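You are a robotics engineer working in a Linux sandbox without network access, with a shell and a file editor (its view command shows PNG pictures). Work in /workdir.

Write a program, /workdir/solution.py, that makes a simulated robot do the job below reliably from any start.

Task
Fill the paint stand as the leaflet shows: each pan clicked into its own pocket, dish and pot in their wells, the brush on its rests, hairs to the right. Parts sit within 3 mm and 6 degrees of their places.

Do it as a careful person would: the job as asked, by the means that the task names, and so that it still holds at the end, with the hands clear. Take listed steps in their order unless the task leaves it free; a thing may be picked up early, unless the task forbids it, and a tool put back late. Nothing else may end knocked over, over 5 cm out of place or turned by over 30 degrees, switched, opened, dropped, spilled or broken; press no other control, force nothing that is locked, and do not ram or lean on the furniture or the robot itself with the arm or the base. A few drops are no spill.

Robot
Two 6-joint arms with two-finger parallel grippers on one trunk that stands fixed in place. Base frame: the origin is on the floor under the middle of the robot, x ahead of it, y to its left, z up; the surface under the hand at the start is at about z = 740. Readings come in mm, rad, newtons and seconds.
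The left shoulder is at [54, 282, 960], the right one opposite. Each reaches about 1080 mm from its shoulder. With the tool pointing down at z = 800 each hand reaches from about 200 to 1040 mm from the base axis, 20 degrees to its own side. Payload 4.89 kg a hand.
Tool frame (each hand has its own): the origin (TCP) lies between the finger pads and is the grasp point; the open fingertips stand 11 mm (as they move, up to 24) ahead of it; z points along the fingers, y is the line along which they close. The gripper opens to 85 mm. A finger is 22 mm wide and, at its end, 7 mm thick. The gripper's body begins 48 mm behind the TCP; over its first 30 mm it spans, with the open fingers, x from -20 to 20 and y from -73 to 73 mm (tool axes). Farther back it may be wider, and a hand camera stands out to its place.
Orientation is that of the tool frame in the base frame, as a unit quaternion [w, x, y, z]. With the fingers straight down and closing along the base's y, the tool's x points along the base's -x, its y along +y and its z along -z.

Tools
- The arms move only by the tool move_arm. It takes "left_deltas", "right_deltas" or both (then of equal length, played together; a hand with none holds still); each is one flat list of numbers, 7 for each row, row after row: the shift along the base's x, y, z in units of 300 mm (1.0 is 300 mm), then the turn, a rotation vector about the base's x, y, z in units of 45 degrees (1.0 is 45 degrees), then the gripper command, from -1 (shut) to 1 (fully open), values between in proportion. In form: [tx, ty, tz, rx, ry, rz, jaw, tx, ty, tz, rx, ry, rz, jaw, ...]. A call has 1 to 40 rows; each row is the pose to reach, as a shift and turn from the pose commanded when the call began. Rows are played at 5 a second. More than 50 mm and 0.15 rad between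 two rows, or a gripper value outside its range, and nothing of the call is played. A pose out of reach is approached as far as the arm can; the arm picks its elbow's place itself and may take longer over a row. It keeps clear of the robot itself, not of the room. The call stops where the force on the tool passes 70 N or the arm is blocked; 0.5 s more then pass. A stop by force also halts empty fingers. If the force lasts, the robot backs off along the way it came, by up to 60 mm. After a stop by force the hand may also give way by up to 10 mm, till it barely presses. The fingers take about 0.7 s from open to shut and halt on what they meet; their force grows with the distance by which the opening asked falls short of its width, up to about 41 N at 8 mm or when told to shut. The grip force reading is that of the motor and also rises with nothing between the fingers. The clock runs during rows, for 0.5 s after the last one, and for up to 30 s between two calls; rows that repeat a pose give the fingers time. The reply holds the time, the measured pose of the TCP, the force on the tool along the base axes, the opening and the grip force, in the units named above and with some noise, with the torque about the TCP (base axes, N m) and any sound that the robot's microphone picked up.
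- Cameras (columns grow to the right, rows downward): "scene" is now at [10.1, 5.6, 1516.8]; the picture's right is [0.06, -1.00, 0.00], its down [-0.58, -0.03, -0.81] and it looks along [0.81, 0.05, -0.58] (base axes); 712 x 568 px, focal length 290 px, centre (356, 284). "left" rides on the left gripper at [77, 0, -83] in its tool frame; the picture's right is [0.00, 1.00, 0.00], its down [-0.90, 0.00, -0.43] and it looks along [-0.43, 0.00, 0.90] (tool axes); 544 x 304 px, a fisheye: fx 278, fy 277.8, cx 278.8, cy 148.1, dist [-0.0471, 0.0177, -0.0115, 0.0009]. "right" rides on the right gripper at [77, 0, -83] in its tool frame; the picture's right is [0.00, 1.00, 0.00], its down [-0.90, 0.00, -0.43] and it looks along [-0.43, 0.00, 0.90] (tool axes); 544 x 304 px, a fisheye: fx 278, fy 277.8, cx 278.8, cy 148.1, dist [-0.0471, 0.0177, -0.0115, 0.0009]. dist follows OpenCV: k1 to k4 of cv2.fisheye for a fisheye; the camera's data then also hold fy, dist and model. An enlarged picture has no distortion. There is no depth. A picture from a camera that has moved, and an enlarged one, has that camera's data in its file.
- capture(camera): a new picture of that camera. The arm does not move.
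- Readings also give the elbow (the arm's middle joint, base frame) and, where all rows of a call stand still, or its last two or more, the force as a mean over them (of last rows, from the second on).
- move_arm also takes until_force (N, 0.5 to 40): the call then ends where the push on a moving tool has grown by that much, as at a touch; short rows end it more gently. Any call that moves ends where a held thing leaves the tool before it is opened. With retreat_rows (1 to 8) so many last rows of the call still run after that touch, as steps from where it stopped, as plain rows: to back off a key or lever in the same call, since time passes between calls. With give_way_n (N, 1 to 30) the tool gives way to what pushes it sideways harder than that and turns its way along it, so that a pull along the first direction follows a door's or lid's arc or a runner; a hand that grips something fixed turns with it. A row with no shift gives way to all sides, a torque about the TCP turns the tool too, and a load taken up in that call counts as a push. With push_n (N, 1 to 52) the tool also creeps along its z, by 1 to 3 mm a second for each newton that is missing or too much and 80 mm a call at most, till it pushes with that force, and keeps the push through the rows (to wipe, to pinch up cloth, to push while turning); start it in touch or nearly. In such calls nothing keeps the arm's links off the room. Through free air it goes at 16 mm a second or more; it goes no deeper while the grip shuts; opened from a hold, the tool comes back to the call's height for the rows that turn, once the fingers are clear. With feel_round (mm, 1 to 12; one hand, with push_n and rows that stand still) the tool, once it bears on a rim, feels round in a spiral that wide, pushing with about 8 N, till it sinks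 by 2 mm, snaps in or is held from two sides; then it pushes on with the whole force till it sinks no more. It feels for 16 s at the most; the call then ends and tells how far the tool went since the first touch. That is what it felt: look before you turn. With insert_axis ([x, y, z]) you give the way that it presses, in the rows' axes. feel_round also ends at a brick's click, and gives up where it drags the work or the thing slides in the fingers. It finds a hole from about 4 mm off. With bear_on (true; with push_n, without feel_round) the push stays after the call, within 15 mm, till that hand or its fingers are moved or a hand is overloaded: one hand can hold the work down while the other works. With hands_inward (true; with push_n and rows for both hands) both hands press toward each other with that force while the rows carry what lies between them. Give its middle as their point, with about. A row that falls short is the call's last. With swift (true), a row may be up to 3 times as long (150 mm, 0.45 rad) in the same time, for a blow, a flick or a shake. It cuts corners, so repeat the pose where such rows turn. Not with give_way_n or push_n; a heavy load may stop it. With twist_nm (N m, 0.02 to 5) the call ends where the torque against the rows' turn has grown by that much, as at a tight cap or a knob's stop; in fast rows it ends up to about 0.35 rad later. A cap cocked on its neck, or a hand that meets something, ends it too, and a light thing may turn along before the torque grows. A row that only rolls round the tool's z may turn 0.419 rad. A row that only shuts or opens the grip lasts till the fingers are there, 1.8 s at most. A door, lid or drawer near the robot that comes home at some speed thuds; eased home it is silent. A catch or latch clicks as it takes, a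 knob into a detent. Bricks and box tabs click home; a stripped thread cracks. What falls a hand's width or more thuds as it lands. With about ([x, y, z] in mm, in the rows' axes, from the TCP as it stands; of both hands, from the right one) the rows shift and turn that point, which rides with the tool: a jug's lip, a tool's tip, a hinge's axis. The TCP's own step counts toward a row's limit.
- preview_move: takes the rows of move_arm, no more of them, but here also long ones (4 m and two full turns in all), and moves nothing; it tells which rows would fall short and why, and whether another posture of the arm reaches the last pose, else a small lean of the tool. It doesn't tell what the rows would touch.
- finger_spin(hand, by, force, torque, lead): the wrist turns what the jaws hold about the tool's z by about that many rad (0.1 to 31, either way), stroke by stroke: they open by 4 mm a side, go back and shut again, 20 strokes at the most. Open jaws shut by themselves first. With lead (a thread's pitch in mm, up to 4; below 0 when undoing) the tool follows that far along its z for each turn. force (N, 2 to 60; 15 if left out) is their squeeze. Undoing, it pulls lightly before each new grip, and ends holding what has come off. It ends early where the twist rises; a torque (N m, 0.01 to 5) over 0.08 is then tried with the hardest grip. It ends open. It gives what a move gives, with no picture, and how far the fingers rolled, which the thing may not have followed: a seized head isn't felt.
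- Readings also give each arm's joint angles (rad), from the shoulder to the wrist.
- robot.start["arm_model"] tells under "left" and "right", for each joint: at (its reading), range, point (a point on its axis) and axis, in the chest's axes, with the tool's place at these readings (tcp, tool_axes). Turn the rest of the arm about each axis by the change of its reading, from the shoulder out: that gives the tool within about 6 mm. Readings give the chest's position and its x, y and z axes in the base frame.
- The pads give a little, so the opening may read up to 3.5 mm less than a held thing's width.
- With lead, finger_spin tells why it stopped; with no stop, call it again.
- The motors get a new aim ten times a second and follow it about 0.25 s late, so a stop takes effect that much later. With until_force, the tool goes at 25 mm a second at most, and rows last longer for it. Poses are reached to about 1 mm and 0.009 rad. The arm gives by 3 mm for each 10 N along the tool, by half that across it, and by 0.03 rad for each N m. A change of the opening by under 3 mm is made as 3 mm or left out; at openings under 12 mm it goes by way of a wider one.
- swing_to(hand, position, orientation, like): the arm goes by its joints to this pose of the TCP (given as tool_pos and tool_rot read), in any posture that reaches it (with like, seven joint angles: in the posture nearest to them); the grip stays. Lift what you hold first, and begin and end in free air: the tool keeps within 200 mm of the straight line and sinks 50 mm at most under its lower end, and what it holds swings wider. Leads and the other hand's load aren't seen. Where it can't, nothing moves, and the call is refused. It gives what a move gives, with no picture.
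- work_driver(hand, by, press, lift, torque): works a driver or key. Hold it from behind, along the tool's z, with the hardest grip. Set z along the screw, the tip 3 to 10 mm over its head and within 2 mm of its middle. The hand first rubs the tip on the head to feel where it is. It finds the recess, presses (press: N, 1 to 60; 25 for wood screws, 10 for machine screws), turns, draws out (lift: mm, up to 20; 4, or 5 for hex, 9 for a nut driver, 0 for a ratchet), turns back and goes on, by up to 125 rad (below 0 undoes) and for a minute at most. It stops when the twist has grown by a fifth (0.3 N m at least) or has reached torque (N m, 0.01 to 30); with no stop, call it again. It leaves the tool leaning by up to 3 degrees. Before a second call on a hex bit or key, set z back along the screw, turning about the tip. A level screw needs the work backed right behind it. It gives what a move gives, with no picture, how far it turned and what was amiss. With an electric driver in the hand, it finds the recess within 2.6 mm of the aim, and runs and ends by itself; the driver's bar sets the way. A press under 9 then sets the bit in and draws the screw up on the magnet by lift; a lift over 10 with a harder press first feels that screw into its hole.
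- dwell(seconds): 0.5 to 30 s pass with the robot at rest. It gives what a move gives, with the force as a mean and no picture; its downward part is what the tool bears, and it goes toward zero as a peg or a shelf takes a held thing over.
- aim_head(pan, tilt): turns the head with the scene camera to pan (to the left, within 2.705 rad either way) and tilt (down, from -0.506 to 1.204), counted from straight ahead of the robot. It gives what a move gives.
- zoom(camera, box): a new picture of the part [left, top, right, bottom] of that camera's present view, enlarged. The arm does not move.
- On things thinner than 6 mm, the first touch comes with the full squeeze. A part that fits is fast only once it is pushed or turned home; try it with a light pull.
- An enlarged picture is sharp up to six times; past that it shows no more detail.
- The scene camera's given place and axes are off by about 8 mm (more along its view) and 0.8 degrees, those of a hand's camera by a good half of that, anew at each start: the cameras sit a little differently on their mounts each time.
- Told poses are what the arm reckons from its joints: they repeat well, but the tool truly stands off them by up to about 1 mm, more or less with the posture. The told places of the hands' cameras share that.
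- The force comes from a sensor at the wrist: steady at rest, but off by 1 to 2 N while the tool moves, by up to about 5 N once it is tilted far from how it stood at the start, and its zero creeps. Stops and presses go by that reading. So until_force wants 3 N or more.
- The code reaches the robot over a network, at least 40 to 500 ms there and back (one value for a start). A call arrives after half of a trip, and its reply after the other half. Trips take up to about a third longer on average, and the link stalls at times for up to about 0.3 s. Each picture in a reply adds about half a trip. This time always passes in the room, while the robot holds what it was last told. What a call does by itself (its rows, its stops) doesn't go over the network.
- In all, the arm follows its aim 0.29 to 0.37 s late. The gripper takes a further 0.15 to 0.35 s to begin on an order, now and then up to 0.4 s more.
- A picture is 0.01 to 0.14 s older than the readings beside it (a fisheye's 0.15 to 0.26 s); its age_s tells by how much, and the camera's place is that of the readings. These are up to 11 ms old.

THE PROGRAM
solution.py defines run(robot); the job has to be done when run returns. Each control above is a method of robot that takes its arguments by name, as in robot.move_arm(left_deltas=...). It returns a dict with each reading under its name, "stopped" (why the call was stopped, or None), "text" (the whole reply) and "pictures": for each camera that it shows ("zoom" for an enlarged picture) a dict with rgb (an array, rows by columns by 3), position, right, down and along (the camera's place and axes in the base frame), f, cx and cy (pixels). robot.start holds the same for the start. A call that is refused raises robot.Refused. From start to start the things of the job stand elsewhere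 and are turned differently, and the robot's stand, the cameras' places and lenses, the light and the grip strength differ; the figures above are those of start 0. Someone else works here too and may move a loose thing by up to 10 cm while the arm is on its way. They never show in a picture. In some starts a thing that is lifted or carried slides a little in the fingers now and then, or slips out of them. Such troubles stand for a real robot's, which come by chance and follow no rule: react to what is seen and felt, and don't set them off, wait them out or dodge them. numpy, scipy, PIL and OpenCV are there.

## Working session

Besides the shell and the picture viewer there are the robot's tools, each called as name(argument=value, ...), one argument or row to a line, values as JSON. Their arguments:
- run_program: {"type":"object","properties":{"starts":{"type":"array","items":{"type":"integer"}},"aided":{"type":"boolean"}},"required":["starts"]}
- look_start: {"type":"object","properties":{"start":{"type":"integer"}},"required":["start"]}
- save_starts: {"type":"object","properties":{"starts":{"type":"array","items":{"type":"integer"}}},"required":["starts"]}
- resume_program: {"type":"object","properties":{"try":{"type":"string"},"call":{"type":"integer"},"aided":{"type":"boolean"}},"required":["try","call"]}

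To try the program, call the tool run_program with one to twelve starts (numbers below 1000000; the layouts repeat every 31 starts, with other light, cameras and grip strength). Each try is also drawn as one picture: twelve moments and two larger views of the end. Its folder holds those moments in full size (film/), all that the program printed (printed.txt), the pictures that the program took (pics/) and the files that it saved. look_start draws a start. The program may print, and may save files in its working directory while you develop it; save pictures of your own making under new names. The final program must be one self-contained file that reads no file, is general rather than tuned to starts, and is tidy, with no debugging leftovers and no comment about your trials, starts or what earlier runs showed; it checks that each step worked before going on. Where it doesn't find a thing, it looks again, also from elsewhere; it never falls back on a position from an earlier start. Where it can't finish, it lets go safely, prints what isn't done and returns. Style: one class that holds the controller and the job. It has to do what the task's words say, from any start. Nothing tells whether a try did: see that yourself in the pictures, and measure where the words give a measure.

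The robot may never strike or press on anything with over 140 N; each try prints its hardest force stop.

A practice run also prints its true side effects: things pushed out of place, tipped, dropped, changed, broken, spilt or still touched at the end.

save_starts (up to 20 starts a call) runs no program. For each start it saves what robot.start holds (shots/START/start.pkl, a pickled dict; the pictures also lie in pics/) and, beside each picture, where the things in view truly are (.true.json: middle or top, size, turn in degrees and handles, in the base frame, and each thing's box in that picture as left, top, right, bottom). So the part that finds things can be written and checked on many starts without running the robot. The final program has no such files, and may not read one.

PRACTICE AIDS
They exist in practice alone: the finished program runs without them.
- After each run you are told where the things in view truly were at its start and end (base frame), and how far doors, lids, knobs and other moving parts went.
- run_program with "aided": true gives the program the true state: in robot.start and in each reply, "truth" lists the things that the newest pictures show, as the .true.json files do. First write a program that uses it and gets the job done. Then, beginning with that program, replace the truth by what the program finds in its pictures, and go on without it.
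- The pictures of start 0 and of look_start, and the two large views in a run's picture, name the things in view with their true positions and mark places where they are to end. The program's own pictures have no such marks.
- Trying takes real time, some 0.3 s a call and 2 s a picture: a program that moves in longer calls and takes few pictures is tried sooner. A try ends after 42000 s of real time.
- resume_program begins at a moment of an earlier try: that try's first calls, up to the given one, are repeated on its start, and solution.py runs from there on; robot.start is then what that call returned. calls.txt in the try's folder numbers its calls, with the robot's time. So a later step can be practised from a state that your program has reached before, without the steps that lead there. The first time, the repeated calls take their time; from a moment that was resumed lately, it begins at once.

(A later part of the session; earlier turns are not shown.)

```bash
cd /workdir && sed -n 1,420p solution.py
```

```text
"""Fill the watercolour stand as its leaflet shows.

The stand is drawn within reach of both arms, filled in the leaflet's order
(back row of pans, front row, dish, pot, brush) and slid back to where it stood.
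Lengths are in mm, angles in rad; poses are 4 x 4 matrices in the base frame.
"""
from itertools import product
from types import SimpleNamespace

import cv2
import numpy as np
from scipy.ndimage import distance_transform_edt, gaussian_filter1d, map_coordinates
from scipy.optimize import least_squares
from scipy.spatial.transform import Rotation


# ---------------------------------------------------------------- poses

def frame(shift=(0, 0, 0), turn=(0, 0, 0)):
    pose = np.eye(4)
    pose[:3, :3] = Rotation.from_rotvec(turn).as_matrix()
    pose[:3, 3] = shift
    return pose


def flat(x=0.0, y=0.0, z=0.0, yaw=0.0):
    return frame((x, y, z), (0, 0, yaw))


def apply(pose, points):
    return np.asarray(points, float) @ pose[:3, :3].T + pose[:3, 3]


def inverse(pose):
    return np.linalg.inv(pose)


def offset(a, b):
    """Shift and turn that lead from pose a to pose b, in a's axes."""
    step = inverse(a) @ b
    return np.r_[step[:3, 3], Rotation.from_matrix(step[:3, :3]).as_rotvec()]


def yaw_of(pose):
    return np.arctan2(pose[1, 0] - pose[0, 1], pose[0, 0] + pose[1, 1])


def tilt_of(pose):
    return np.arccos(np.clip(pose[2, 2], -1, 1))


def raised(pose, by):
    return flat(z=by) @ pose


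def wrap(angle):
    return (angle + np.pi) % (2 * np.pi) - np.pi


def norm(vectors):
    return np.linalg.norm(vectors, axis=-1)


def unit(vectors):
    return vectors / np.maximum(norm(vectors), 1e-9)[..., None]


# ---------------------------------------------------------------- shapes

def box(xs, ys, zs):
    return np.array(list(product(xs, ys, zs)), float)


def cylinder(radius, height):
    return np.array([[radius * np.cos(a), radius * np.sin(a), z]
                     for z in (0, height) for a in np.arange(24) * np.pi / 12])


def box_distance(points, pose, body):
    """Signed distance of points from the box round a body."""
    low, high = body.min(0), body.max(0)
    out = np.abs(apply(inverse(pose), points) - (low + high) / 2) - (high - low) / 2
    return norm(np.maximum(out, 0)) + np.minimum(out.max(-1), 0)


# The stand's frame: origin in the middle of its top face, x to the leaflet's right.
STAND_HEIGHT = 17
WELL_DEPTH = 5
STAND_BODY = box((-125, 125), (-72, 72), (-STAND_HEIGHT, 0))
RESTS = [box((x - 4, x + 4), (-67, -45), (-WELL_DEPTH, 12)) for x in (-45, 30)]
PLATE = (0, 16, 250, 112)
POCKETS = [(-104 + 26 * k, y, 19.7, 30.7) for y in (43, -11) for k in range(4)]
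DISH_WELL = (30, 17, 55.2, 81.2)
POT_WELL = (94, 34, 23.5)

# The paints in the leaflet's order, with their colour as a share of white.
PAINTS = {
    "yellow pan": (0.98, 0.80, 0.14), "orange pan": (0.98, 0.45, 0.12),
    "red pan": (0.80, 0.14, 0.15), "pink pan": (0.98, 0.48, 0.64),
    "green pan": (0.18, 0.58, 0.20), "blue pan": (0.13, 0.29, 0.72),
    "purple pan": (0.38, 0.17, 0.56), "brown pan": (0.42, 0.23, 0.14),
}

# A part's frame has its origin in the middle of its foot (the brush's: on its axis),
# and the fingers close along its y. tips and slides say how far above the origin and
# along x the fingertips may hold it; turns are those that leave it looking the same.
PARTS = {
    name: SimpleNamespace(
        hand="left", body=box((-9.5, 9.5), (-15, 15), (0, 13)), width=30,
        tips=(5,), slides=(0, 2.5, -2.5), turns=(0, np.pi), seat=flat(x, y, -WELL_DEPTH))
    for name, (x, y, _, _) in zip(PAINTS, POCKETS)
}
PARTS["dish"] = SimpleNamespace(
    hand="right", body=box((-40, 40), (-27, 27), (0, 18)), width=54,
    tips=(7, 11), slides=(0, 12, -12), turns=(0, np.pi),
    seat=flat(*DISH_WELL[:2], -WELL_DEPTH, np.pi / 2))
PARTS["pot"] = SimpleNamespace(
    hand="right", body=cylinder(23, 52), width=46,
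    tips=(24,), slides=(0,), turns=np.arange(12) * np.pi / 6,
    seat=flat(*POT_WELL[:2], -WELL_DEPTH))
PARTS["brush"] = SimpleNamespace(
    hand="right", body=box((-85, 88), (-5, 5), (-5, 5)), width=10,
    tips=(-8,), slides=(-7, -18, 4), turns=(0,), seat=flat(0, -56, 10))
FERRULE_X = 40
HANDLE = np.array([[x, r * np.cos(a), r * np.sin(a)]
                   for x, r in ((-85, 2.8), (-58, 4.85), (FERRULE_X, 4.5))
                   for a in np.arange(16) * np.pi / 8])

# A tumbled pan is a nameless white block, called after the face that it turns up.
FACES = {"side": (13, 30, 19), "foot": (19, 30, 13), "end": (13, 19, 30)}
PARTS.update({
    face: SimpleNamespace(
        hand="left", body=box((-x / 2, x / 2), (-y / 2, y / 2), (0, z)), width=y,
        tips=(z - 9,), slides=(0,), turns=(0, np.pi), seat=flat())
    for face, (x, y, z) in FACES.items()})
PANS = [*PAINTS, *FACES]
ORDER = [*PAINTS, "dish", "pot", "brush"]

# Where the fingers can hold the stand: the fingertips' place in its frame, the width
# between them, and the part that has to be in for it.
STAND_HOLDS = (
    [(flat(x, y, -4, np.pi / 2), width, None) for x, y, width in
     ((-6.9, -11, 18.5), (91.3, -6, 67.4), (-119.4, -11, 11.2), (-119.4, 43, 11.2))]
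    + [(flat(DISH_WELL[0], -8, 4, np.pi / 2), 54, "dish")]
    + [(raised(PARTS[name].seat, 7), 30, name) for name in PAINTS])

TRAY_RIM = 13       # heights above the table
TRAY_RESTS = 25
TRAVEL = 80         # of the fingertips of an empty hand

DOWN = frame(turn=(0, np.pi, 0))
ROLLING_LEAN = np.radians(66)   # let go at this lean, a pan falls on its next face
SIDES = {"left": 1, "right": -1}
WRIST_OFFSET, WRIST_LINK, HAND_LENGTH = 133, 100, 242
LONGEST_STRETCH = 812           # from an arm's first joint to its wrist
EASY_REACH, FAR_REACH = 835, 895    # of an upright hand, from the arm's first axis


def tip_length(width):
    """How far the fingertips stand ahead of the TCP at an opening."""
    return np.interp(width, (0, 12, 30, 40, 54, 68, 85), (23.8, 24, 23.4, 22.6, 20.3, 16.7, 11))


PALM = box((-22, 22), (-40, 40), (-85, -55))


def finger_slices(width, side):
    """Points on cross-sections of one finger, from its tip back, in the tool frame."""
    return [box((-half, 0, half), side * (width / 2 + np.array([0, 0.5, 1]) * thick),
                (tip_length(width) - back,))
            for back, half, thick in ((0, 11, 7), (8, 11, 11), (20, 11, 14), (36, 12, 18),
                                      (48, 18, 32), (70, 20, max(32, 65 - width / 2)))]


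# ---------------------------------------------------------------- pictures

def project(view, points):
    local = apply(inverse(view.pose), points)
    return local[..., :2] / np.maximum(local[..., 2:], 1.0) * view.f + view.centre


def rays(view, pixels):
    local = np.c_[(pixels - view.centre) / view.f, np.ones(len(pixels))]
    return unit(local @ view.pose[:3, :3].T)


def on_plane(view, pixels, z):
    eye, way = view.pose[:3, 3], rays(view, pixels)
    return eye + way * ((z - eye[2]) / np.minimum(way[:, 2], -0.05))[:, None]


def sample(view, image, points):
    """The image's values at a 2-D array of points; NaN outside the picture."""
    pixels = project(view, points).clip(-1e4, 1e4).astype(np.float32)
    return cv2.remap(image, pixels, None, cv2.INTER_LINEAR, borderValue=(np.nan,) * 3)


def without(view, image, bodies):
    """The image with NaN wherever one of the convex bodies is in the way."""
    mask = np.zeros(image.shape, np.uint8)
    for body in bodies:
        pixels = project(view, body).clip(-1e4, 1e4).astype(np.int32)
        cv2.fillConvexPoly(mask, cv2.convexHull(pixels), 1)
    return np.where(mask, np.float32(np.nan), image)


def highlight(view, name):
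    """A grey image in which the named thing (of a pan: its white rim) is bright."""
    kind = name if name in ("stand", "pot", "brush") else "white"
    if kind not in view.greys:
        r, g, b = np.moveaxis(view.rgb, 2, 0)
        if kind == "stand":
            grey = (r + g - b / 2) / 2
        elif kind == "pot":
            grey = 200 * (b - r) / (b + r + 20)
        elif kind == "brush":
            grey = 250 * (r - 2 * g + b) / (r + g + b + 20)
        else:
            grey = 1.5 * view.rgb.min(2) - 0.6 * view.rgb.max(2)
        view.greys[kind] = grey
    return view.greys[kind]


# ---------------------------------------------------------------- fitting models to edges
# An edge point is three vectors: its place, the way to the bright side, and its tangent.

def rectangle_edges(x, y, length, width, z, spacing, bright_outside, corner=2.5):
    edges = []
    for axis, side in product((0, 1), (-1, 1)):
        out, along = side * np.eye(3)[axis], np.eye(3)[1 - axis]
        across, span = (length, width)[axis], (width, length)[axis]
        for t in np.linspace(-0.5, 0.5, max(3, int(span / spacing))) * (span - 2 * corner):
            edges.append([(x, y, z) + out * across / 2 + along * t,
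                          out if bright_outside else -out, along])
    return np.array(edges)


def circle_edges(x, y, radius, z, bright_outside):
    angles = np.arange(48) * np.pi / 24
    out = np.c_[np.cos(angles), np.sin(angles), 0 * angles]
    return np.stack([(x, y, z) + radius * out, out if bright_outside else -out,
                     np.cross(out, (0, 0, 1))], 1)


STAND_EDGES = np.vstack([rectangle_edges(*PLATE, 0, 4, False), circle_edges(*POT_WELL, 0, True)]
                        + [rectangle_edges(*hole, 0, 4, True) for hole in POCKETS + [DISH_WELL]])
DISH_EDGES = rectangle_edges(0, 0, 80, 54, 17.6, 2, False, corner=7)
POT_INNER_EDGES = circle_edges(0, 0, 21, 52, True)
POT_OUTER_EDGES = circle_edges(0, 0, 23, 52, False)
PAINT_EDGES = rectangle_edges(0, 0, 16.3, 27.3, 13, 1.5, True)
RIM_EDGES = rectangle_edges(0, 0, 19, 30, 12.6, 1.5, False)


def sharp_edges(edges, eye):
    """Those edges of a top face whose wall is turned away from the eye."""
    return edges[((eye - edges[:, 0]) * edges[:, 1]).sum(1) > 0]


def silhouette(body, eye):
    """The outline of a bright convex body."""
    middle = body.mean(0)
    ahead = unit(middle - eye)
    axes = np.linalg.svd(ahead[None])[2][1:]
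    picture = (body - eye) @ axes.T / ((body - eye) @ ahead)[:, None]
    corners = body[cv2.convexHull((1000 * picture).astype(np.float32), returnPoints=False)[:, 0]]
    sides = np.roll(corners, -1, 0) - corners
    ends = np.cumsum(norm(sides))
    stations = np.arange(0.7, ends[-1], 1.5)
    k = np.searchsorted(ends, stations)
    along = unit(sides[k])
    points = corners[k] + sides[k] - along * (ends[k] - stations)[:, None]
    inward = unit(np.cross(points - eye, along))
    inward *= np.sign(((middle - points) * inward).sum(1))[:, None]
    return np.stack([points, inward, along], 1)


def edges_of(name, eye):
    """The edges that a thing shows to an eye, all in the thing's own frame."""
    if name == "stand":
        return sharp_edges(STAND_EDGES, eye)
    if name in PAINTS:
        return np.vstack([PAINT_EDGES, sharp_edges(RIM_EDGES, eye)])
    if name in FACES:
        chamfers = (2, 2, 0) if name == "foot" else 0
        return rectangle_edges(0, 0, *np.subtract(FACES[name], chamfers), 1.5, False)
    if name == "dish":
        return sharp_edges(DISH_EDGES, eye)
    if name == "pot":
        return np.vstack([POT_INNER_EDGES, sharp_edges(POT_OUTER_EDGES, eye)])
    outline = silhouette(HANDLE, eye)
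    ferrule = [[(FERRULE_X, 4.6 * np.cos(a), 4.6 * np.sin(a)), (-1, 0, 0), (0, -np.sin(a), np.cos(a))]
               for a in np.arctan2(eye[2], eye[1]) + np.linspace(-0.8, 0.8, 12)]
    return np.vstack([outline[outline[:, 0, 0] < FERRULE_X - 3], ferrule])


def seated_edges(names, eye):
    """Some of the edges of parts that sit in the stand, in the stand's frame."""
    edges = []
    for name in names:
        seat = PARTS[name].seat
        edges.append(edges_of(name, apply(inverse(seat), eye))[::3] @ seat[:3, :3].T)
        edges[-1][:, 0] += seat[:3, 3]
    return np.vstack(edges)


def trace(view, image, pose, edges, reach, pixel):
    """Seek each edge point within reach: rays to them, which are in view, which are found."""
    steps = np.linspace(-reach, reach, int(np.clip(4 * reach / pixel, 15, 91)))
    spacing = steps[1] - steps[0]
    values = sample(view, image, apply(pose, edges[:, :1] + edges[:, 1:2] * steps[:, None]))
    sigma = max(1.0, pixel / spacing)
    rise = gaussian_filter1d(values, sigma, axis=1, order=1, mode="nearest", truncate=3) * sigma
    shown = np.isfinite(rise[:, len(steps) // 2]) & (np.isfinite(rise).mean(1) > 0.7)
    rise = np.nan_to_num(rise)
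    peak = rise[:, 1:-1].argmax(1) + 1
    before, top, after = (rise[np.arange(len(edges)), peak + k] for k in (-1, 0, 1))
    between = np.clip((before - after) / np.minimum(2 * (before + after - 2 * top), -1e-6), -1, 1)
    places = apply(pose, edges[:, 0] + edges[:, 1] * (steps[peak] + between * spacing)[:, None])
    return unit(places - view.pose[:3, 3]), shown, shown & (top > 1.5)


def fit(view, name, guess, spread, reach, hidden=(), held_by=None, filled=(), need=4):
    """Fit a thing's model to the picture; spread says how unsure the guess is in each of its
    six freedoms. Gives the pose and the share of its edges that match, of at least need
    points each way. The white parts that a stand is filled with count toward its edges."""
    seated = {other: apply(guess @ PARTS[other].seat, 1.06 * PARTS[other].body) for other in filled}
    whites = [other for other in filled if other in PAINTS or other == "dish"]
    image = without(view, highlight(view, name), [*hidden, *seated.values()])
    if whites:
        white = without(view, highlight(view, "dish"),
                        [*hidden, *(seated[other] for other in filled if other not in whites)])
    pixel = norm(guess[:3, 3] - view.pose[:3, 3]) / view.f
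    stiffness = 1 / np.square([*spread, 0.1])
    finest = max(1.6 if whites else 0.9, 3 * pixel)
    pose, bloom = guess, 0.0        # blur moves all edges alike toward their dark side
    for span in (max(finest, reach * share) for share in (1, 0.7, 0.4, 0.2, 0)):
        eye = apply(inverse(pose), view.pose[:3, 3])
        edges = edges_of(name, eye)
        if held_by is not None:     # what the pads press on sinks into them
            x, y, _ = apply(inverse(held_by) @ pose, edges[:, 0]).T
            y = y - offset(held_by, pose)[1]
            edges = edges[(abs(x) > 15) | (abs(y) < PARTS[name].width / 2 - 0.7)]
        layers = [(image, edges)] + ([(white, seated_edges(whites, eye))] if whites else [])
        edges, ways, shown, found = map(np.concatenate, zip(
            *[(edges, *trace(view, layer, pose, edges, span, pixel)) for layer, edges in layers]))
        if found.sum() < 15:
            return guess, 0.0
        for scale in (span, span / 2, span / 4, span / 4):
            normals = unit(np.cross(ways @ pose[:3, :3], edges[:, 2]))
            eye = apply(inverse(pose), view.pose[:3, 3])
            gaps = ((edges[:, 0] - bloom * edges[:, 1] - eye) * normals).sum(1)
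            slopes = np.c_[normals, np.cross(edges[:, 0], normals), -(edges[:, 1] * normals).sum(1)]
            weighted = slopes.T * found / (1 + (gaps / scale) ** 2) / (span / 5) ** 2
            step = -np.linalg.solve(weighted @ slopes + np.diag(stiffness),
                                    weighted @ gaps + stiffness * np.r_[offset(guess, pose), bloom])
            pose, bloom = pose @ frame(step[:3], step[3:6]), bloom + step[6]
    matched = found & (np.abs(gaps) < finest / 2)
    lengthwise = np.abs(edges[:, 2, 0]) > 0.7
    return pose, min(matched[group].sum() / max(shown[group].sum(), need)
                     for group in (lengthwise, ~lengthwise))


# ---------------------------------------------------------------- finding things

def blobs(view, image, levels, z, lengths, widths):
    """Poses (x along the long side) of the compact patches of a size on the plane z."""
    poses = []
    for level in levels:
        contours = cv2.findContours((image > level).astype(np.uint8), cv2.RETR_LIST,
                                    cv2.CHAIN_APPROX_NONE)[0]
        for contour in (c[:, 0] for c in contours if len(c) >= 20):
            outline = on_plane(view, contour, z)[:, :2].astype(np.float32)
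            (x, y), (a, b), angle = cv2.minAreaRect(outline)
            if (lengths[0] < max(a, b) < lengths[1] and widths[0] < min(a, b) < widths[1]
                    and cv2.contourArea(outline) > 0.55 * a * b
                    and all(norm(pose[:2, 3] - (x, y)) > 3 for pose in poses)):
                poses.append(flat(x, y, z, np.radians(angle + 90 * (b > a))))
    return poses


def paint_of(view, pose):
    """Name the pan at a pose by its paint; None where no white rim surrounds a paint."""
    spots = box(np.linspace(-5, 5, 5), np.linspace(-10, 10, 7), (13,))
    paint = sample(view, view.rgb, apply(pose, spots[None]))[0]
    bands = RIM_EDGES[:, 0] + RIM_EDGES[:, 1] * np.array([0.6, -2.5])[:, None, None]
    rim, beyond = np.nan_to_num(sample(view, view.rgb, apply(pose, bands)))
    if (np.mean(paint.min(1) < 0.8 * paint.max(1)) < 0.8
            or np.mean(rim.min(1) > 1.1 * beyond.min(1)) < 0.45):
        return None
    paint, white = np.nanmedian(paint, 0), np.median(rim, 0)
    if view.camera != "scene" and white.min() < 0.68 * white.max():
        return None
    misfits = {}
    for name, shares in PAINTS.items():
        ratio = np.log((paint / max(white.max(), 1) + 0.1) / (np.array(shares) + 0.1))
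        misfits[name] = np.hypot(norm(ratio - ratio.mean()), ratio.mean())
    name = min(misfits, key=misfits.get)
    return name if misfits[name] < 0.6 else None


def spread_of(view, name, pose):
    """How freely a part's pose may be fitted: only a near view tells its height and tilt."""
    if name in FACES or norm(pose[:3, 3] - view.pose[:3, 3]) > 250:
        return 10, 10, 0.1, 0.001, 0.001, 0.2
    return (10, 10, 8, 0.001, 0.002, 0.2) if name == "brush" else (10, 10, 12, 0.2, 0.2, 0.2)


def find_parts(view, name, floor, hidden=()):
    """Poses, by name, of the named part in the picture; for a pan, of all the pans."""
    image = highlight(view, name)
    if name in PAINTS:
        height, reach = 13, 2.5
        guesses = [pose @ flat(yaw=np.pi / 2) for pose in
                   blobs(view, image, range(-60, 200, 14), floor + height, (19, 35), (10, 22))]
    elif name == "dish":
        height, reach = 12, 9
        guesses = blobs(view, image, range(50, 215, 15), floor + height, (68, 115), (46, 85))
    elif name == "pot":
        height, reach = 26, 14
        guesses = blobs(view, image, range(0, 110, 15), floor + height, (38, 130), (36, 66))
```

```bash
cd /workdir && cat dev/mont.py; head -30 runs/021_start33/calls.txt | cut -c1-200; python dev/mont.py dev/a.png 3 0.7 runs/021_start33/pics/00[6-9]_zoom.png runs/021_start33/pics/01[01]_zoom.png; cat shots/3/pics/*scene*.true.json | head -c 2500; ls pics
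```

```text
import sys,cv2,numpy as np
# usage: mont.py out cols scale files...
out,cols,sc=sys.argv[1],int(sys.argv[2]),float(sys.argv[3])
ims=[]
for f in sys.argv[4:]:
    im=cv2.imread(f); im=cv2.resize(im,None,fx=sc,fy=sc,interpolation=cv2.INTER_AREA if sc<1 else cv2.INTER_CUBIC)
    cv2.putText(im,'/'.join(f.replace('pics/','').split('/')[-2:]),(2,12),0,0.4,(0,255,255),1); ims.append(im)
h=max(i.shape[0] for i in ims);w=max(i.shape[1] for i in ims)
rows=(len(ims)+cols-1)//cols
o=np.zeros((rows*h,cols*w,3),np.uint8)
for k,i in enumerate(ims): o[k//cols*h:k//cols*h+i.shape[0],k%cols*w:k%cols*w+i.shape[1]]=i
cv2.imwrite(out,o)
1 1.3 s aim_head
2 1.4 s capture
3 3.9 s move_arm
4 6.7 s move_arm
5 6.9 s zoom
6 8.2 s zoom
7 8.4 s zoom
8 8.7 s zoom
9 8.9 s zoom
10 9.2 s zoom
11 13.4 s move_arm
12 15.0 s move_arm
13 18.4 s move_arm
14 20.0 s move_arm
15 24.2 s move_arm
16 24.4 s zoom
17 28.5 s move_arm
18 28.6 s zoom
19 30.5 s move_arm
20 30.7 s zoom
21 34.8 s move_arm
22 34.9 s zoom
23 38.6 s move_arm
24 42.8 s move_arm
25 43.0 s zoom
26 47.0 s move_arm
27 47.2 s zoom
28 50.2 s move_arm
29 50.4 s zoom
30 54.5 s move_arm
{"time_s": 0.0, "things": [{"name": "wooden paint stand", "centre": [853.0, -44.0, 754.0], "size": [250.0, 144.0, 29.0], "yaw": -87.0, "tilt": 0, "foot_top_z": [740.0, 769.0], "box": [337, 326, 401, 356]}, {"name": "enamel mixing dish", "centre": [858.0, -291.0, 753.0], "size": [54.0, 80.0, 18.0], "yaw": -82.0, "tilt": 0, "foot_top_z": [744.0, 762.0], "box": [418, 329, 437, 346]}, {"name": "enamel water pot", "centre": [869.0, -390.0, 770.0], "size": [46.0, 46.0, 52.0], "yaw": -86.0, "tilt": 0, "foot_top_z": [744.0, 796.0], "box": [445, 324, 459, 341]}, {"name": "red mop brush", "centre": [751.0, -349.0, 759.0], "size": [173.0, 10.0, 10.0], "yaw": -86.0, "tilt":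 0, "foot_top_z": [754.0, 764.0], "box": [427, 354, 472, 358]}, {"name": "yellow paint pan", "centre": [837.0, 202.0, 750.0], "size": [19.0, 30.0, 13.0], "yaw": -2.0, "tilt": 0, "foot_top_z": [744.0, 757.0], "box": [303, 340, 311, 346]}, {"name": "orange paint pan", "centre": [805.0, 300.0, 750.0], "size": [19.0, 30.0, 13.0], "yaw": -101.0, "tilt": 0, "foot_top_z": [744.0, 757.0], "box": [277, 345, 285, 353]}, {"name": "red paint pan", "centre": [867.0, 249.0, 750.0], "size": [19.0, 30.0, 13.0], "yaw": -167.0, "tilt": 0, "foot_top_z": [744.0, 757.0]}, {"name": "pink paint pan", "centre": [752.0, 183.0, 750.0], "size": [19.0, 30.0, 13.0], "yaw": -49.0, "tilt": 0, "foot_top_z": [744.0, 757.0], "box": [304, 354, 313, 363]}, {"name": "green paint pan", "centre": [852.0, 302.0, 750.0], "size": [19.0, 30.0, 13.0], "yaw": -95.0, "tilt": 0, "foot_top_z": [744.0, 757.0], "box": [280, 337, 287, 344]}, {"name": "blue paint pan", "centre": [919.0, 202.0, 750.0], "size": [19.0, 30.0, 13.0], "yaw": -74.0, "tilt": 0, "foot_top_z": [744.0, 757.0], "box": [307, 326, 313, 333]}, {"name": "purple paint pan", "centre": [775.0, 260.0, 750.0], "size": [19.0, 30.0, 13.0], "yaw": -108.0, "tilt": 0, "foot_top_z": [744.0, 757.0], "box": [285, 350, 294, 358]}, {"name": "brown paint pan", "centre": [916.0, 288.0, 750.0], "size": [19.0, 30.0, 13.0], "yaw": -107.0, "tilt": 0, "foot_top_z": [744.0, 757.0]}, {"name": "water pot tray", "centre": [826.0, -343.0, 750.0], "size": [240.0, 230.0, 21.0], "yaw": -86.0, "tilt": 0, "foot_top_z": [740.0, 761.0], "box": [406, 324, 484, 369]}]}
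```

```bash
cd /workdir && sed -n 420,900p solution.py
```

```text
        guesses = blobs(view, image, range(0, 110, 15), floor + height, (38, 130), (36, 66))
    else:
        height, reach = 0, 7
        guesses = [pose @ flat(yaw=turn) @ flat(22.5) for turn in (0, np.pi) for pose in
                   blobs(view, image, range(40, 130, 20), floor, (100, 150), (6, 18))]
    scores, poses = {}, {}
    for guess in guesses:
        guess = raised(guess, -height)
        pose, score = fit(view, name, guess, spread_of(view, name, guess), reach, hidden)
        if (score < 0.6 or (name == "brush" and not has_ferrule(view, pose))
                or (name == "dish" and white_share(view, raised(pose, 18), 60, 36) < 0.5)):
            continue
        found = paint_of(view, pose) if name in PAINTS else name
        if found and score > scores.get(found, 0):
            scores[found], poses[found] = score, pose
    return poses


def find_faces(view, floors, hidden):
    """The tumbled pans in the picture, the likeliest first: upturned faces and poses."""
    found = []
    for floor, (face, (width, length, height)) in product(floors, FACES.items()):
        for blob in blobs(view, highlight(view, face), range(50, 225, 12), floor + height,
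                          (length - 5, length + 3), (width - 4, width + 3)):
            guess = blob @ flat(z=-height, yaw=np.pi / 2)
            pose, score = fit(view, face, guess, spread_of(view, face, guess), 2.5, hidden)
            steep = unit(view.pose[:3, 3] - blob[:3, 3])[2] > 0.75      # else it may be a wall
            if score > 0.6 and steep and white_share(view, blob, length - 6, width - 6) > 0.9:
                found.append((score - norm(project(view, blob[:3, 3]) / view.centre - 1), face, pose))
    return [match[1:] for match in sorted(found, key=lambda match: -match[0])]


def white_share(view, pose, length, width):
    """How much of a rectangle round a pose is white."""
    spots = box(np.linspace(-0.5, 0.5, 9) * length, np.linspace(-0.5, 0.5, 7) * width, (0,))
    colours = np.nan_to_num(sample(view, view.rgb, apply(pose, spots[None]))[0])
    return np.mean(colours.min(1) > np.maximum(80, 0.7 * colours.max(1)))


def has_ferrule(view, pose):
    """Whether the handle is as thick at its ferrule end as the pose says, and thin at the other."""
    red = highlight(view, "brush")
    cuts = box((FERRULE_X - 7, -78), np.linspace(-9, 9, 37), (0,)).reshape(2, -1, 3)
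    values = np.nan_to_num(sample(view, red, apply(pose, cuts)))
    thick, thin = (values > values.max() / 2).sum(1)
    return thick > thin


# The part of the table that is mapped: x and y of a grid's cells.
CELL = 2.0
GRID = np.stack(np.meshgrid(np.arange(380, 1140, CELL), np.arange(-700, 700, CELL),
                            indexing="ij"), -1)


def grid_at(z):
    return np.dstack([GRID, np.full(GRID.shape[:2], z)])


def map_value(chart, points):
    cells = (np.asarray(points)[..., :2] - GRID[0, 0]) / CELL
    return map_coordinates(chart, np.moveaxis(cells, -1, 0), order=1, mode="nearest")


def stand_guesses(view, z, filled):
    """The likeliest poses of the stand: a light plate with dark holes and a dark front strip."""
    image = sample(view, highlight(view, "stand"), grid_at(z))
    image = np.nan_to_num(image, nan=float(np.median(highlight(view, "stand"))))
    steps = np.arange(-80, 81) * CELL
    patch = box(steps, steps, (0,)).reshape(len(steps), len(steps), 3)
    x, y = patch[..., 0], patch[..., 1]
    plate, *holes = [(abs(x - cx) < length / 2) & (abs(y - cy) < width / 2)
                     for cx, cy, length, width in [PLATE, DISH_WELL] + POCKETS]
    light = plate & ~np.any(holes, 0) & (np.hypot(x - POT_WELL[0], y - POT_WELL[1]) > POT_WELL[2])
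    dark = (abs(x) < 133) & (y > -72) & (y < 80) & ~light
    for name in filled:
        dark &= box_distance(patch, PARTS[name].seat, PARTS[name].body) > 1
    pattern = (light / light.sum() - dark / dark.sum()).astype(np.float32)
    guesses = []
    for degrees in range(0, 360, 3):
        turned = cv2.warpAffine(pattern, cv2.getRotationMatrix2D((80, 80), degrees, 1), pattern.shape)
        match = cv2.filter2D(image, -1, turned)
        cell = np.unravel_index(match.argmax(), match.shape)
        guesses.append((match[cell], flat(*GRID[cell], z, np.radians(degrees))))
    return [pose for _, pose in sorted(guesses, key=lambda guess: -guess[0])[:12]]


def bare_table(views, table, stand):
    """Which cells of the grid show bare table or the stand. Looking at two heights
    leaves out what low things only hide."""
    bare = box_distance(grid_at(table + 8), stand, STAND_BODY) < 7
    for view, height in product(views, (0, TRAY_RIM)):
        rgb = sample(view, cv2.GaussianBlur(view.rgb, (0, 0), 1), grid_at(table + height)) + 3
        light = rgb.sum(2)
        hue = rgb / light[..., None]
        light /= np.nanmedian(light)
        bare |= (norm(hue - np.nanmedian(hue, (0, 1))) < 0.07) & (light > 0.4) & (light < 1.55)
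    taken = cv2.medianBlur((~bare).astype(np.uint8), 5)
    for contour in cv2.findContours(taken, cv2.RETR_EXTERNAL, cv2.CHAIN_APPROX_SIMPLE)[0]:
        hull = cv2.convexHull(contour)
        if cv2.contourArea(hull) * CELL ** 2 < 350 ** 2:
            solid = cv2.contourArea(contour) > 0.85 * cv2.contourArea(hull)
            cv2.fillPoly(taken, [hull if solid else contour], 1)
    return taken == 0


def free_room(bare):
    """Distance of each cell from the nearest thing; negative within a thing's outline."""
    return (distance_transform_edt(bare) - distance_transform_edt(~bare)) * CELL


def rim_distance(room):
    """Distance from a tray's rim, within the tray as well as outside."""
    return np.abs(room + 4) - 4


def camera_pose(picture):
    axes = np.c_[picture["right"], picture["down"], picture["along"]]
    return frame(picture["position"], Rotation.from_matrix(axes).as_rotvec())


def levelled(pose):
    return flat(*pose[:3, 3], yaw_of(pose))


def drift(a, b):
    """How far the stand's corners are apart between two of its poses."""
    return norm(apply(a, STAND_BODY) - apply(b, STAND_BODY)).max()


def mismatch(name, a, b):
    """How far two poses of a part are apart: the shift of its top, and the least turn."""
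    part = PARTS[name]
    top = (0, 0, part.body[:, 2].max())
    turn = (tilt_of(inverse(a) @ b) if name == "pot" else
            min(norm(offset(a @ flat(yaw=turn), b)[3:]) for turn in part.turns))
    return apply(b, top) - apply(a, top), turn


def clearance(tool, opening, obstacles):
    """The least distance of the open fingers from some bodies."""
    points = apply(tool, np.vstack(finger_slices(opening, -1) + finger_slices(opening, 1)))
    return min((box_distance(points, pose, body).min() for pose, body in obstacles), default=99)


class PaintStandJob:
    """The robot's controller and the job. A step that fails raises RuntimeError."""

    def __init__(self, robot):
        self.robot = robot
        self.troubles = (RuntimeError, ValueError, robot.Refused)
        self.readings = dict(robot.start)
        self.aim = {hand: self.tool(hand)[:3, 3] for hand in SIDES}
        self.opening = {hand: 85 for hand in SIDES}
        self.shoulder = {hand: np.add(robot.start["chest position"],
                                      robot.start["arm_model"][hand]["point"][0]
                                      @ np.array(robot.start["chest axes"])) for hand in SIDES}
        self.lenses = dict(robot.start["pictures"])
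        self.brackets = {hand: inverse(self.tool(hand)) @ camera_pose(self.lenses[hand])
                         for hand in SIDES}
        self.mounts = {}        # how each calibrated camera sits, against its given place
        self.table = 740.0
        self.bare = None        # map of the bare table, the stand counted as bare
        self.stand = None
        self.home = None        # where the stand stood before it was drawn near
        self.seen = {}          # last known poses of the loose parts
        self.done = []
        self.held = None        # pose of the held part in the tool frame
        self.holding = None
        self.current = None     # the part that is being worked on
        self.spurned = []       # grips on it that have failed
        self.searches = 0       # how often it had to be searched for
        self.clicked = set()
        self.mishaps = 0

    # ------------------------------------------------------------ moving

    def call(self, control, **arguments):
        reply = getattr(self.robot, control)(**arguments)
        self.readings.update(reply)
        if any(sound in str(reply.get("heard")) for sound in ("snap", "click")):
            self.clicked.add(self.current)
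        return reply

    def tool(self, hand):
        w, x, y, z = self.readings[f"{hand}_tool_rot"]
        return frame(self.readings[f"{hand}_tool_pos"], Rotation.from_quat((x, y, z, w)).as_rotvec())

    def distance(self, hand, points):
        return norm(points[..., :2] - self.shoulder[hand][:2])

    def posture(self, hand, pose):
        """The arm's heading and stretch, and the wrist's roll, for a tool pose."""
        wrist = apply(pose, (0, 0, -HAND_LENGTH)) - self.shoulder[hand]
        heading = (np.arctan2(wrist[1], wrist[0])
                   + SIDES[hand] * np.arcsin(min(1, WRIST_OFFSET / norm(wrist[:2]))))
        across = np.array([-np.sin(heading), np.cos(heading), 0])
        joint = wrist - (wrist @ across) * across - WRIST_LINK * unit(np.cross(pose[:3, 2], across))
        return SimpleNamespace(heading=heading, stretch=norm(joint),
                               roll=wrap(yaw_of(pose @ DOWN) - heading))

    def coordinates(self, hand, pose):
        """A tool pose as place, lean and a yaw that stays within the wrist's range."""
        posture = self.posture(hand, pose)
        yaw = posture.heading + posture.roll
        return np.r_[offset(np.eye(4), pose @ DOWN @ flat(yaw=-yaw)), yaw]

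    def move(self, hand, goal=None, opening=None, step=40, settle=2, **options):
        """Move straight to a pose, step mm a row. Tells whether the move was stopped."""
        if opening is not None:
            self.opening[hand] = min(opening, 85)
        start = self.tool(hand)
        start[:3, 3] = self.aim[hand]
        first = self.coordinates(hand, start)
        way = 0 * first if goal is None else self.coordinates(hand, goal) - first
        count = int(max(norm(way[:3]) / step, (norm(way[3:6]) + abs(way[6])) / 0.13)) + 1
        shares = np.r_[np.arange(1, count + 1) / count, np.ones(settle)]
        poses = [frame(c[:3], c[3:6]) @ flat(yaw=c[6]) @ DOWN for c in first + np.outer(shares, way)]
        for k in range(0, len(poses), 22):
            rows = [np.r_[(pose[:3, 3] - start[:3, 3]) / 300,
                          start[:3, :3] @ offset(start, pose)[3:] / (np.pi / 4),
                          self.opening[hand] / 42.5 - 1] for pose in poses[k:k + 22]]
            reply = self.call("move_arm", **{f"{hand}_deltas": np.ravel(rows).tolist()}, **options)
            if reply["stopped"]:
                self.aim[hand] = self.tool(hand)[:3, 3]
                return True
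            start = poses[k:k + 22][-1]
        # Rows count from the commanded pose, which the readings show only within their play.
        error = self.tool(hand)[:3, 3] - start[:3, 3]
        self.aim[hand] = start[:3, 3] + error * (1 if norm(error) > 1.2 else 0.25 * way.any())
        return False

    def go(self, hand, goal, opening=None, step=40):
        """Move through free air and make sure of arriving."""
        for _ in range(3):
            stopped = self.move(hand, goal, opening, step)
            self.check_hold(hand, stopped)
            if stopped:
                raise RuntimeError(f"the {hand} hand was stopped: {self.readings['stopped']}")
            if norm(self.tool(hand)[:3, 3] - goal[:3, 3]) <= 1.2:
                return
        if norm(self.tool(hand)[:3, 3] - goal[:3, 3]) > 5:
            raise RuntimeError(f"the {hand} hand does not reach")

    def rise(self, hand, tips):
        """Lift the hand until its fingertips are so high above the table."""
        lack = self.table + tips + tip_length(0) - self.tool(hand)[2, 3]
        if lack > 2:
            self.go(hand, self.within_reach(hand, raised(self.tool(hand), lack)))

    def within_reach(self, hand, pose):
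        """The pose, drawn toward the arm as far as its reach demands."""
        inward = unit(self.shoulder[hand][:2] - pose[:2, 3])
        return flat(*inward * max(0, self.posture(hand, pose).stretch - LONGEST_STRETCH)) @ pose

    def travel(self, hand, goal, opening):
        """Take the empty hand to a pose, above everything on the way."""
        step = offset(self.tool(hand), goal)
        if norm(step[:2]) > 25 or norm(step[3:]) > 0.3:
            self.rise(hand, TRAVEL)
            lack = self.table + TRAVEL + tip_length(0) - goal[2, 3]
            if lack > 5:
                self.go(hand, self.within_reach(hand, raised(goal, lack)), opening)
        self.go(hand, goal, opening)

    def park(self, hand):
        """Take a hand out of the other's way and out of the head's view."""
        goal = flat(480, 430 * SIDES[hand], self.table + 230) @ DOWN
        if norm(self.tool(hand)[:3, 3] - goal[:3, 3]) > 10:
            self.rise(hand, 130)
            self.go(hand, goal, step=25 if self.holding else 45)

    def lower(self, hand, goal):
        """Go down gently to a pose or a touch. Tells whether the hand was stopped."""
        return self.move(hand, goal, step=2, settle=1, until_force=5)

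    def set_fingers(self, hand, opening):
        self.move(hand, opening=opening, settle=5)
        return self.readings[f"{hand}_grip_width"]

    def check_hold(self, hand, stopped=False):
        name = self.holding
        if name is None or PARTS[name].hand != hand:
            return
        width = self.set_fingers(hand, 0) if stopped else self.readings[f"{hand}_grip_width"]
        if width < 4:
            self.holding = None
            lost = self.tool(hand) @ self.held
            self.seen[name] = flat(*lost[:2, 3], self.table + 5, yaw_of(lost))
            raise RuntimeError("it slipped out of the fingers")

    # ------------------------------------------------------------ looking

    def look(self, camera, middle, radius):
        """An enlarged, calibrated view of what lies within radius of a point."""
        lens = self.lenses[camera]
        place = camera_pose(lens) if camera == "scene" else self.tool(camera) @ self.brackets[camera]
        mount = self.mounts.get(camera, np.eye(4))
        local = apply(inverse(place @ mount), middle)
        if camera == "scene":
            aside, half = local[:2] / local[2], radius / local[2] * np.array([1, 0.75])
        else:
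            aside = unit(local[:2]) * np.arctan2(norm(local[:2]), local[2])
            half = np.arctan(radius / norm(local))
        size = np.array(lens["rgb"].shape[1::-1])
        pixel = np.clip(aside * lens["f"] + (lens["cx"], lens["cy"]), 25, size - 25)
        half = np.minimum(half * lens["f"], np.minimum(pixel, size - pixel))
        if camera != "scene":
            half[1] = min(half[1], 25)      # its enlargements are square anyway
        corners = np.r_[pixel - half, pixel + half].round().astype(int).tolist()
        picture = self.call("zoom", camera=camera, box=corners)["pictures"]["zoom"]
        return SimpleNamespace(
            rgb=cv2.GaussianBlur(np.asarray(picture["rgb"], np.float32), (0, 0), 0.6),
            camera=camera, pose=camera_pose(picture) @ mount, f=picture["f"],
            centre=np.array([picture["cx"], picture["cy"]]) - 0.5, greys={})

    def fingers(self):
        """Convex bodies that cover both grippers."""
        bodies = [apply(self.tool(hand), PALM) for hand in SIDES]
        for hand, side in product(SIDES, (-1, 1)):
            slices = apply(self.tool(hand), finger_slices(self.readings[f"{hand}_grip_width"], side))
            bodies += [np.vstack(pair) for pair in zip(slices, slices[1:])]
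        return bodies

    def parts(self, stand=None):
        """The poses of all parts whose places are known."""
        stand = self.stand if stand is None else stand
        poses = {**self.seen, **{name: stand @ PARTS[name].seat for name in self.done}}
        if self.holding:
            poses[self.holding] = self.tool(PARTS[self.holding].hand) @ self.held
        return poses

    def stand_in(self, view, anywhere=True):
        """The stand's pose in a view, or None."""
        spread = ((15, 15, 10, 0.015, 0.015, 0.05) if view.camera not in self.mounts else
                  (15, 15, 0.05, 0.0005, 0.0005, 0.05) if view.camera == "scene" else
                  (15, 15, 0.3, 0.002, 0.002, 0.05))
        hidden = self.fingers() + [apply(pose, 1.06 * PARTS[name].body)
                                   for name, pose in self.parts().items() if name not in self.done]

        def match(guess, need):
            return fit(view, "stand", guess, spread, 5, hidden + [apply(guess, rest) for rest in RESTS],
                       filled=self.done, need=need)

        level = self.table + STAND_HEIGHT
        guesses = [] if self.stand is None else [flat(*self.stand[:2, 3], level, yaw_of(self.stand))]
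        if guesses:
            pose, score = match(guesses[0], 6)
            if score > 0.89:        # less would let a pose pass that is one pocket off
                return pose
        if not anywhere:
            return None
        guesses += stand_guesses(view, level, self.done)
        pose, score = max((match(guess, 30) for guess in guesses), key=lambda result: result[1])
        return pose if score > 0.78 else None

    def find_stand(self):
        """Find the stand with the head camera, the hands out of its view."""
        for hand in SIDES:
            self.park(hand)
        for y, radius in ((0, 330), (200, 300), (-200, 300), (0, 520)):
            pose = self.stand_in(self.look("scene", (780, y, self.table), radius))
            if pose is not None:
                self.stand = pose
                return
        raise RuntimeError("the stand is not to be seen")

    def measure_stand(self, hand, point):
        """Measure the stand with a hand camera. Tells whether it is where it was thought to be."""
        before = self.stand
        pose = self.stand_in(self.look(hand, point, 95), anywhere=False)
        if pose is None:
            pose = self.stand_in(self.look(hand, point, 220))
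        if pose is None:
            place = self.tool(hand)
            self.rise(hand, 150)
            pose = self.stand_in(self.look(hand, (point + before[:3, 3]) / 2, 260))
            if pose is None:
                self.find_stand()
                return False
            if drift(before, pose) < 8:
                self.go(hand, place, step=22)
        self.stand = pose
        return drift(before, pose) < 8

    def survey(self):
        """Map the table and find the loose parts with the head camera."""
        self.find_stand()
        views = [self.look("scene", (x, y, self.table), radius) for x, y, radius in
                 ((800, 330, 250), (800, 0, 250), (800, -330, 250), (620, 300, 380), (620, -300, 380))]
        self.bare = bare_table(views, self.table, levelled(self.stand))
        for view in reversed(views):
            self.note_parts(view, ORDER)

    def note_parts(self, view, names, floor=None):
        """Note where the view shows loose parts of the named kinds. Gives their names."""
        found = {}
        for name in {"pan" if name in PAINTS else name: name for name in names}.values():
            level = self.table + (19 if name == "brush" else 4) if floor is None else floor
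            found.update(find_parts(view, name, level, self.fingers()))
        found = {name: pose for name, pose in found.items() if name not in self.done
                 and -8 < pose[2, 3] - self.table < 50 and 350 < pose[0, 3] < 1060}
        self.seen.update(found)
        return list(found)

    def search(self, name, lost_at=None):
        """Find a part anew: with the head, then with the hand from place to place."""
        self.searches += 1
        self.survey()
        hand = PARTS[name].hand
        places = [] if lost_at is None else [lost_at + (20, 0), lost_at - (60, 0)]
        places += [(x, y * SIDES[hand]) for x, y in
                   ((820, 280), (650, 280), (650, 0), (800, 0), (800, 480), (650, -220))]
        for x, y in places:
            if name in self.seen:
                return
            self.travel(hand, self.within_reach(hand, flat(x, y, self.table + 170) @ DOWN), 85)
            view = self.look(hand, (x, y, self.table), 170)
            if name not in self.note_parts(view, [name]):
                self.roll_over(name, view)
        if name not in self.seen:
            raise RuntimeError("it is not to be seen")

    def room_around(self, room, but=None):
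        """A map of free room, lessened by the stand and all parts but one."""
        cells = grid_at(self.table + 10)
        return np.min([room] + [box_distance(cells, *thing) for thing in self.obstacles(but)], 0)

    def bare_spot(self, hand):
        """A place on the table, in easy reach of a hand, with wide room all round."""
        room = self.room_around(free_room(self.bare), self.holding)
        cost = norm(GRID - (590, 280 * SIDES[hand])) - 10 * np.minimum(room, 90)
        return flat(*GRID[np.unravel_index(cost.argmin(), cost.shape)], self.table)

    # ------------------------------------------------------------ calibrating

    def feel_table(self, hand):
        """Touch a bare spot of the table to learn its height."""
        spot = raised(self.bare_spot(hand), tip_length(15)) @ DOWN
        self.travel(hand, raised(spot, 22), 15)
        if not self.lower(hand, raised(spot, -30)):
            raise RuntimeError("the table is not to be felt")
        self.table = self.tool(hand)[2, 3] - tip_length(15)

    def calibrate_hand(self, hand):
        """Find how the hand's camera sits, from views of the stand from several sides."""
        self.mounts.pop(hand, None)
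        stations = ((-1.7, 0), (0, -60), (0, 60), (1.7, 0))
        for _ in range(3):
            sights = []
            for roll, aside in stations:
                above = self.within_reach(hand, flat(*self.stand[:2, 3], self.table + 230) @ DOWN)
                yaw = self.posture(hand, above).heading + roll
                above = flat(*above[:2, 3], self.table + 170, yaw) @ DOWN @ flat(0, aside)
                self.travel(hand, self.within_reach(hand, above), 85)
                view = self.look(hand, self.stand[:3, 3], 170)
                pose = self.stand_in(view)
                if pose is not None:
                    self.stand = pose
                    sights.append((view.pose, inverse(view.pose) @ pose))

            def gaps(x):
                stand = apply(flat(x[6], x[7], self.table + STAND_HEIGHT, x[8]), STAND_BODY)
                return np.r_[np.ravel([apply(camera @ frame(x[:3], x[3:6]) @ sight, STAND_BODY) - stand
                                       for camera, sight in sights]), x[:3] / 10, x[3:6] / 0.02]

            if len(sights) == len(stations):
                best = least_squares(gaps, np.r_[np.zeros(6), self.stand[:2, 3], yaw_of(self.stand)])
                if np.abs(best.fun).max() < 3:
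                    self.mounts[hand] = frame(best.x[:3], best.x[3:6])
                    self.stand = flat(*best.x[6:8], self.table + STAND_HEIGHT, best.x[8])
                    return
            self.find_stand()
        raise RuntimeError(f"the {hand} camera's views of the stand do not agree")

    def calibrate_cameras(self):
        """Calibrate the hands' cameras on the stand, and the head's camera on their result."""
        before = self.stand
        for hand in SIDES:
            self.calibrate_hand(hand)
            self.park(hand)
        known = self.stand
```

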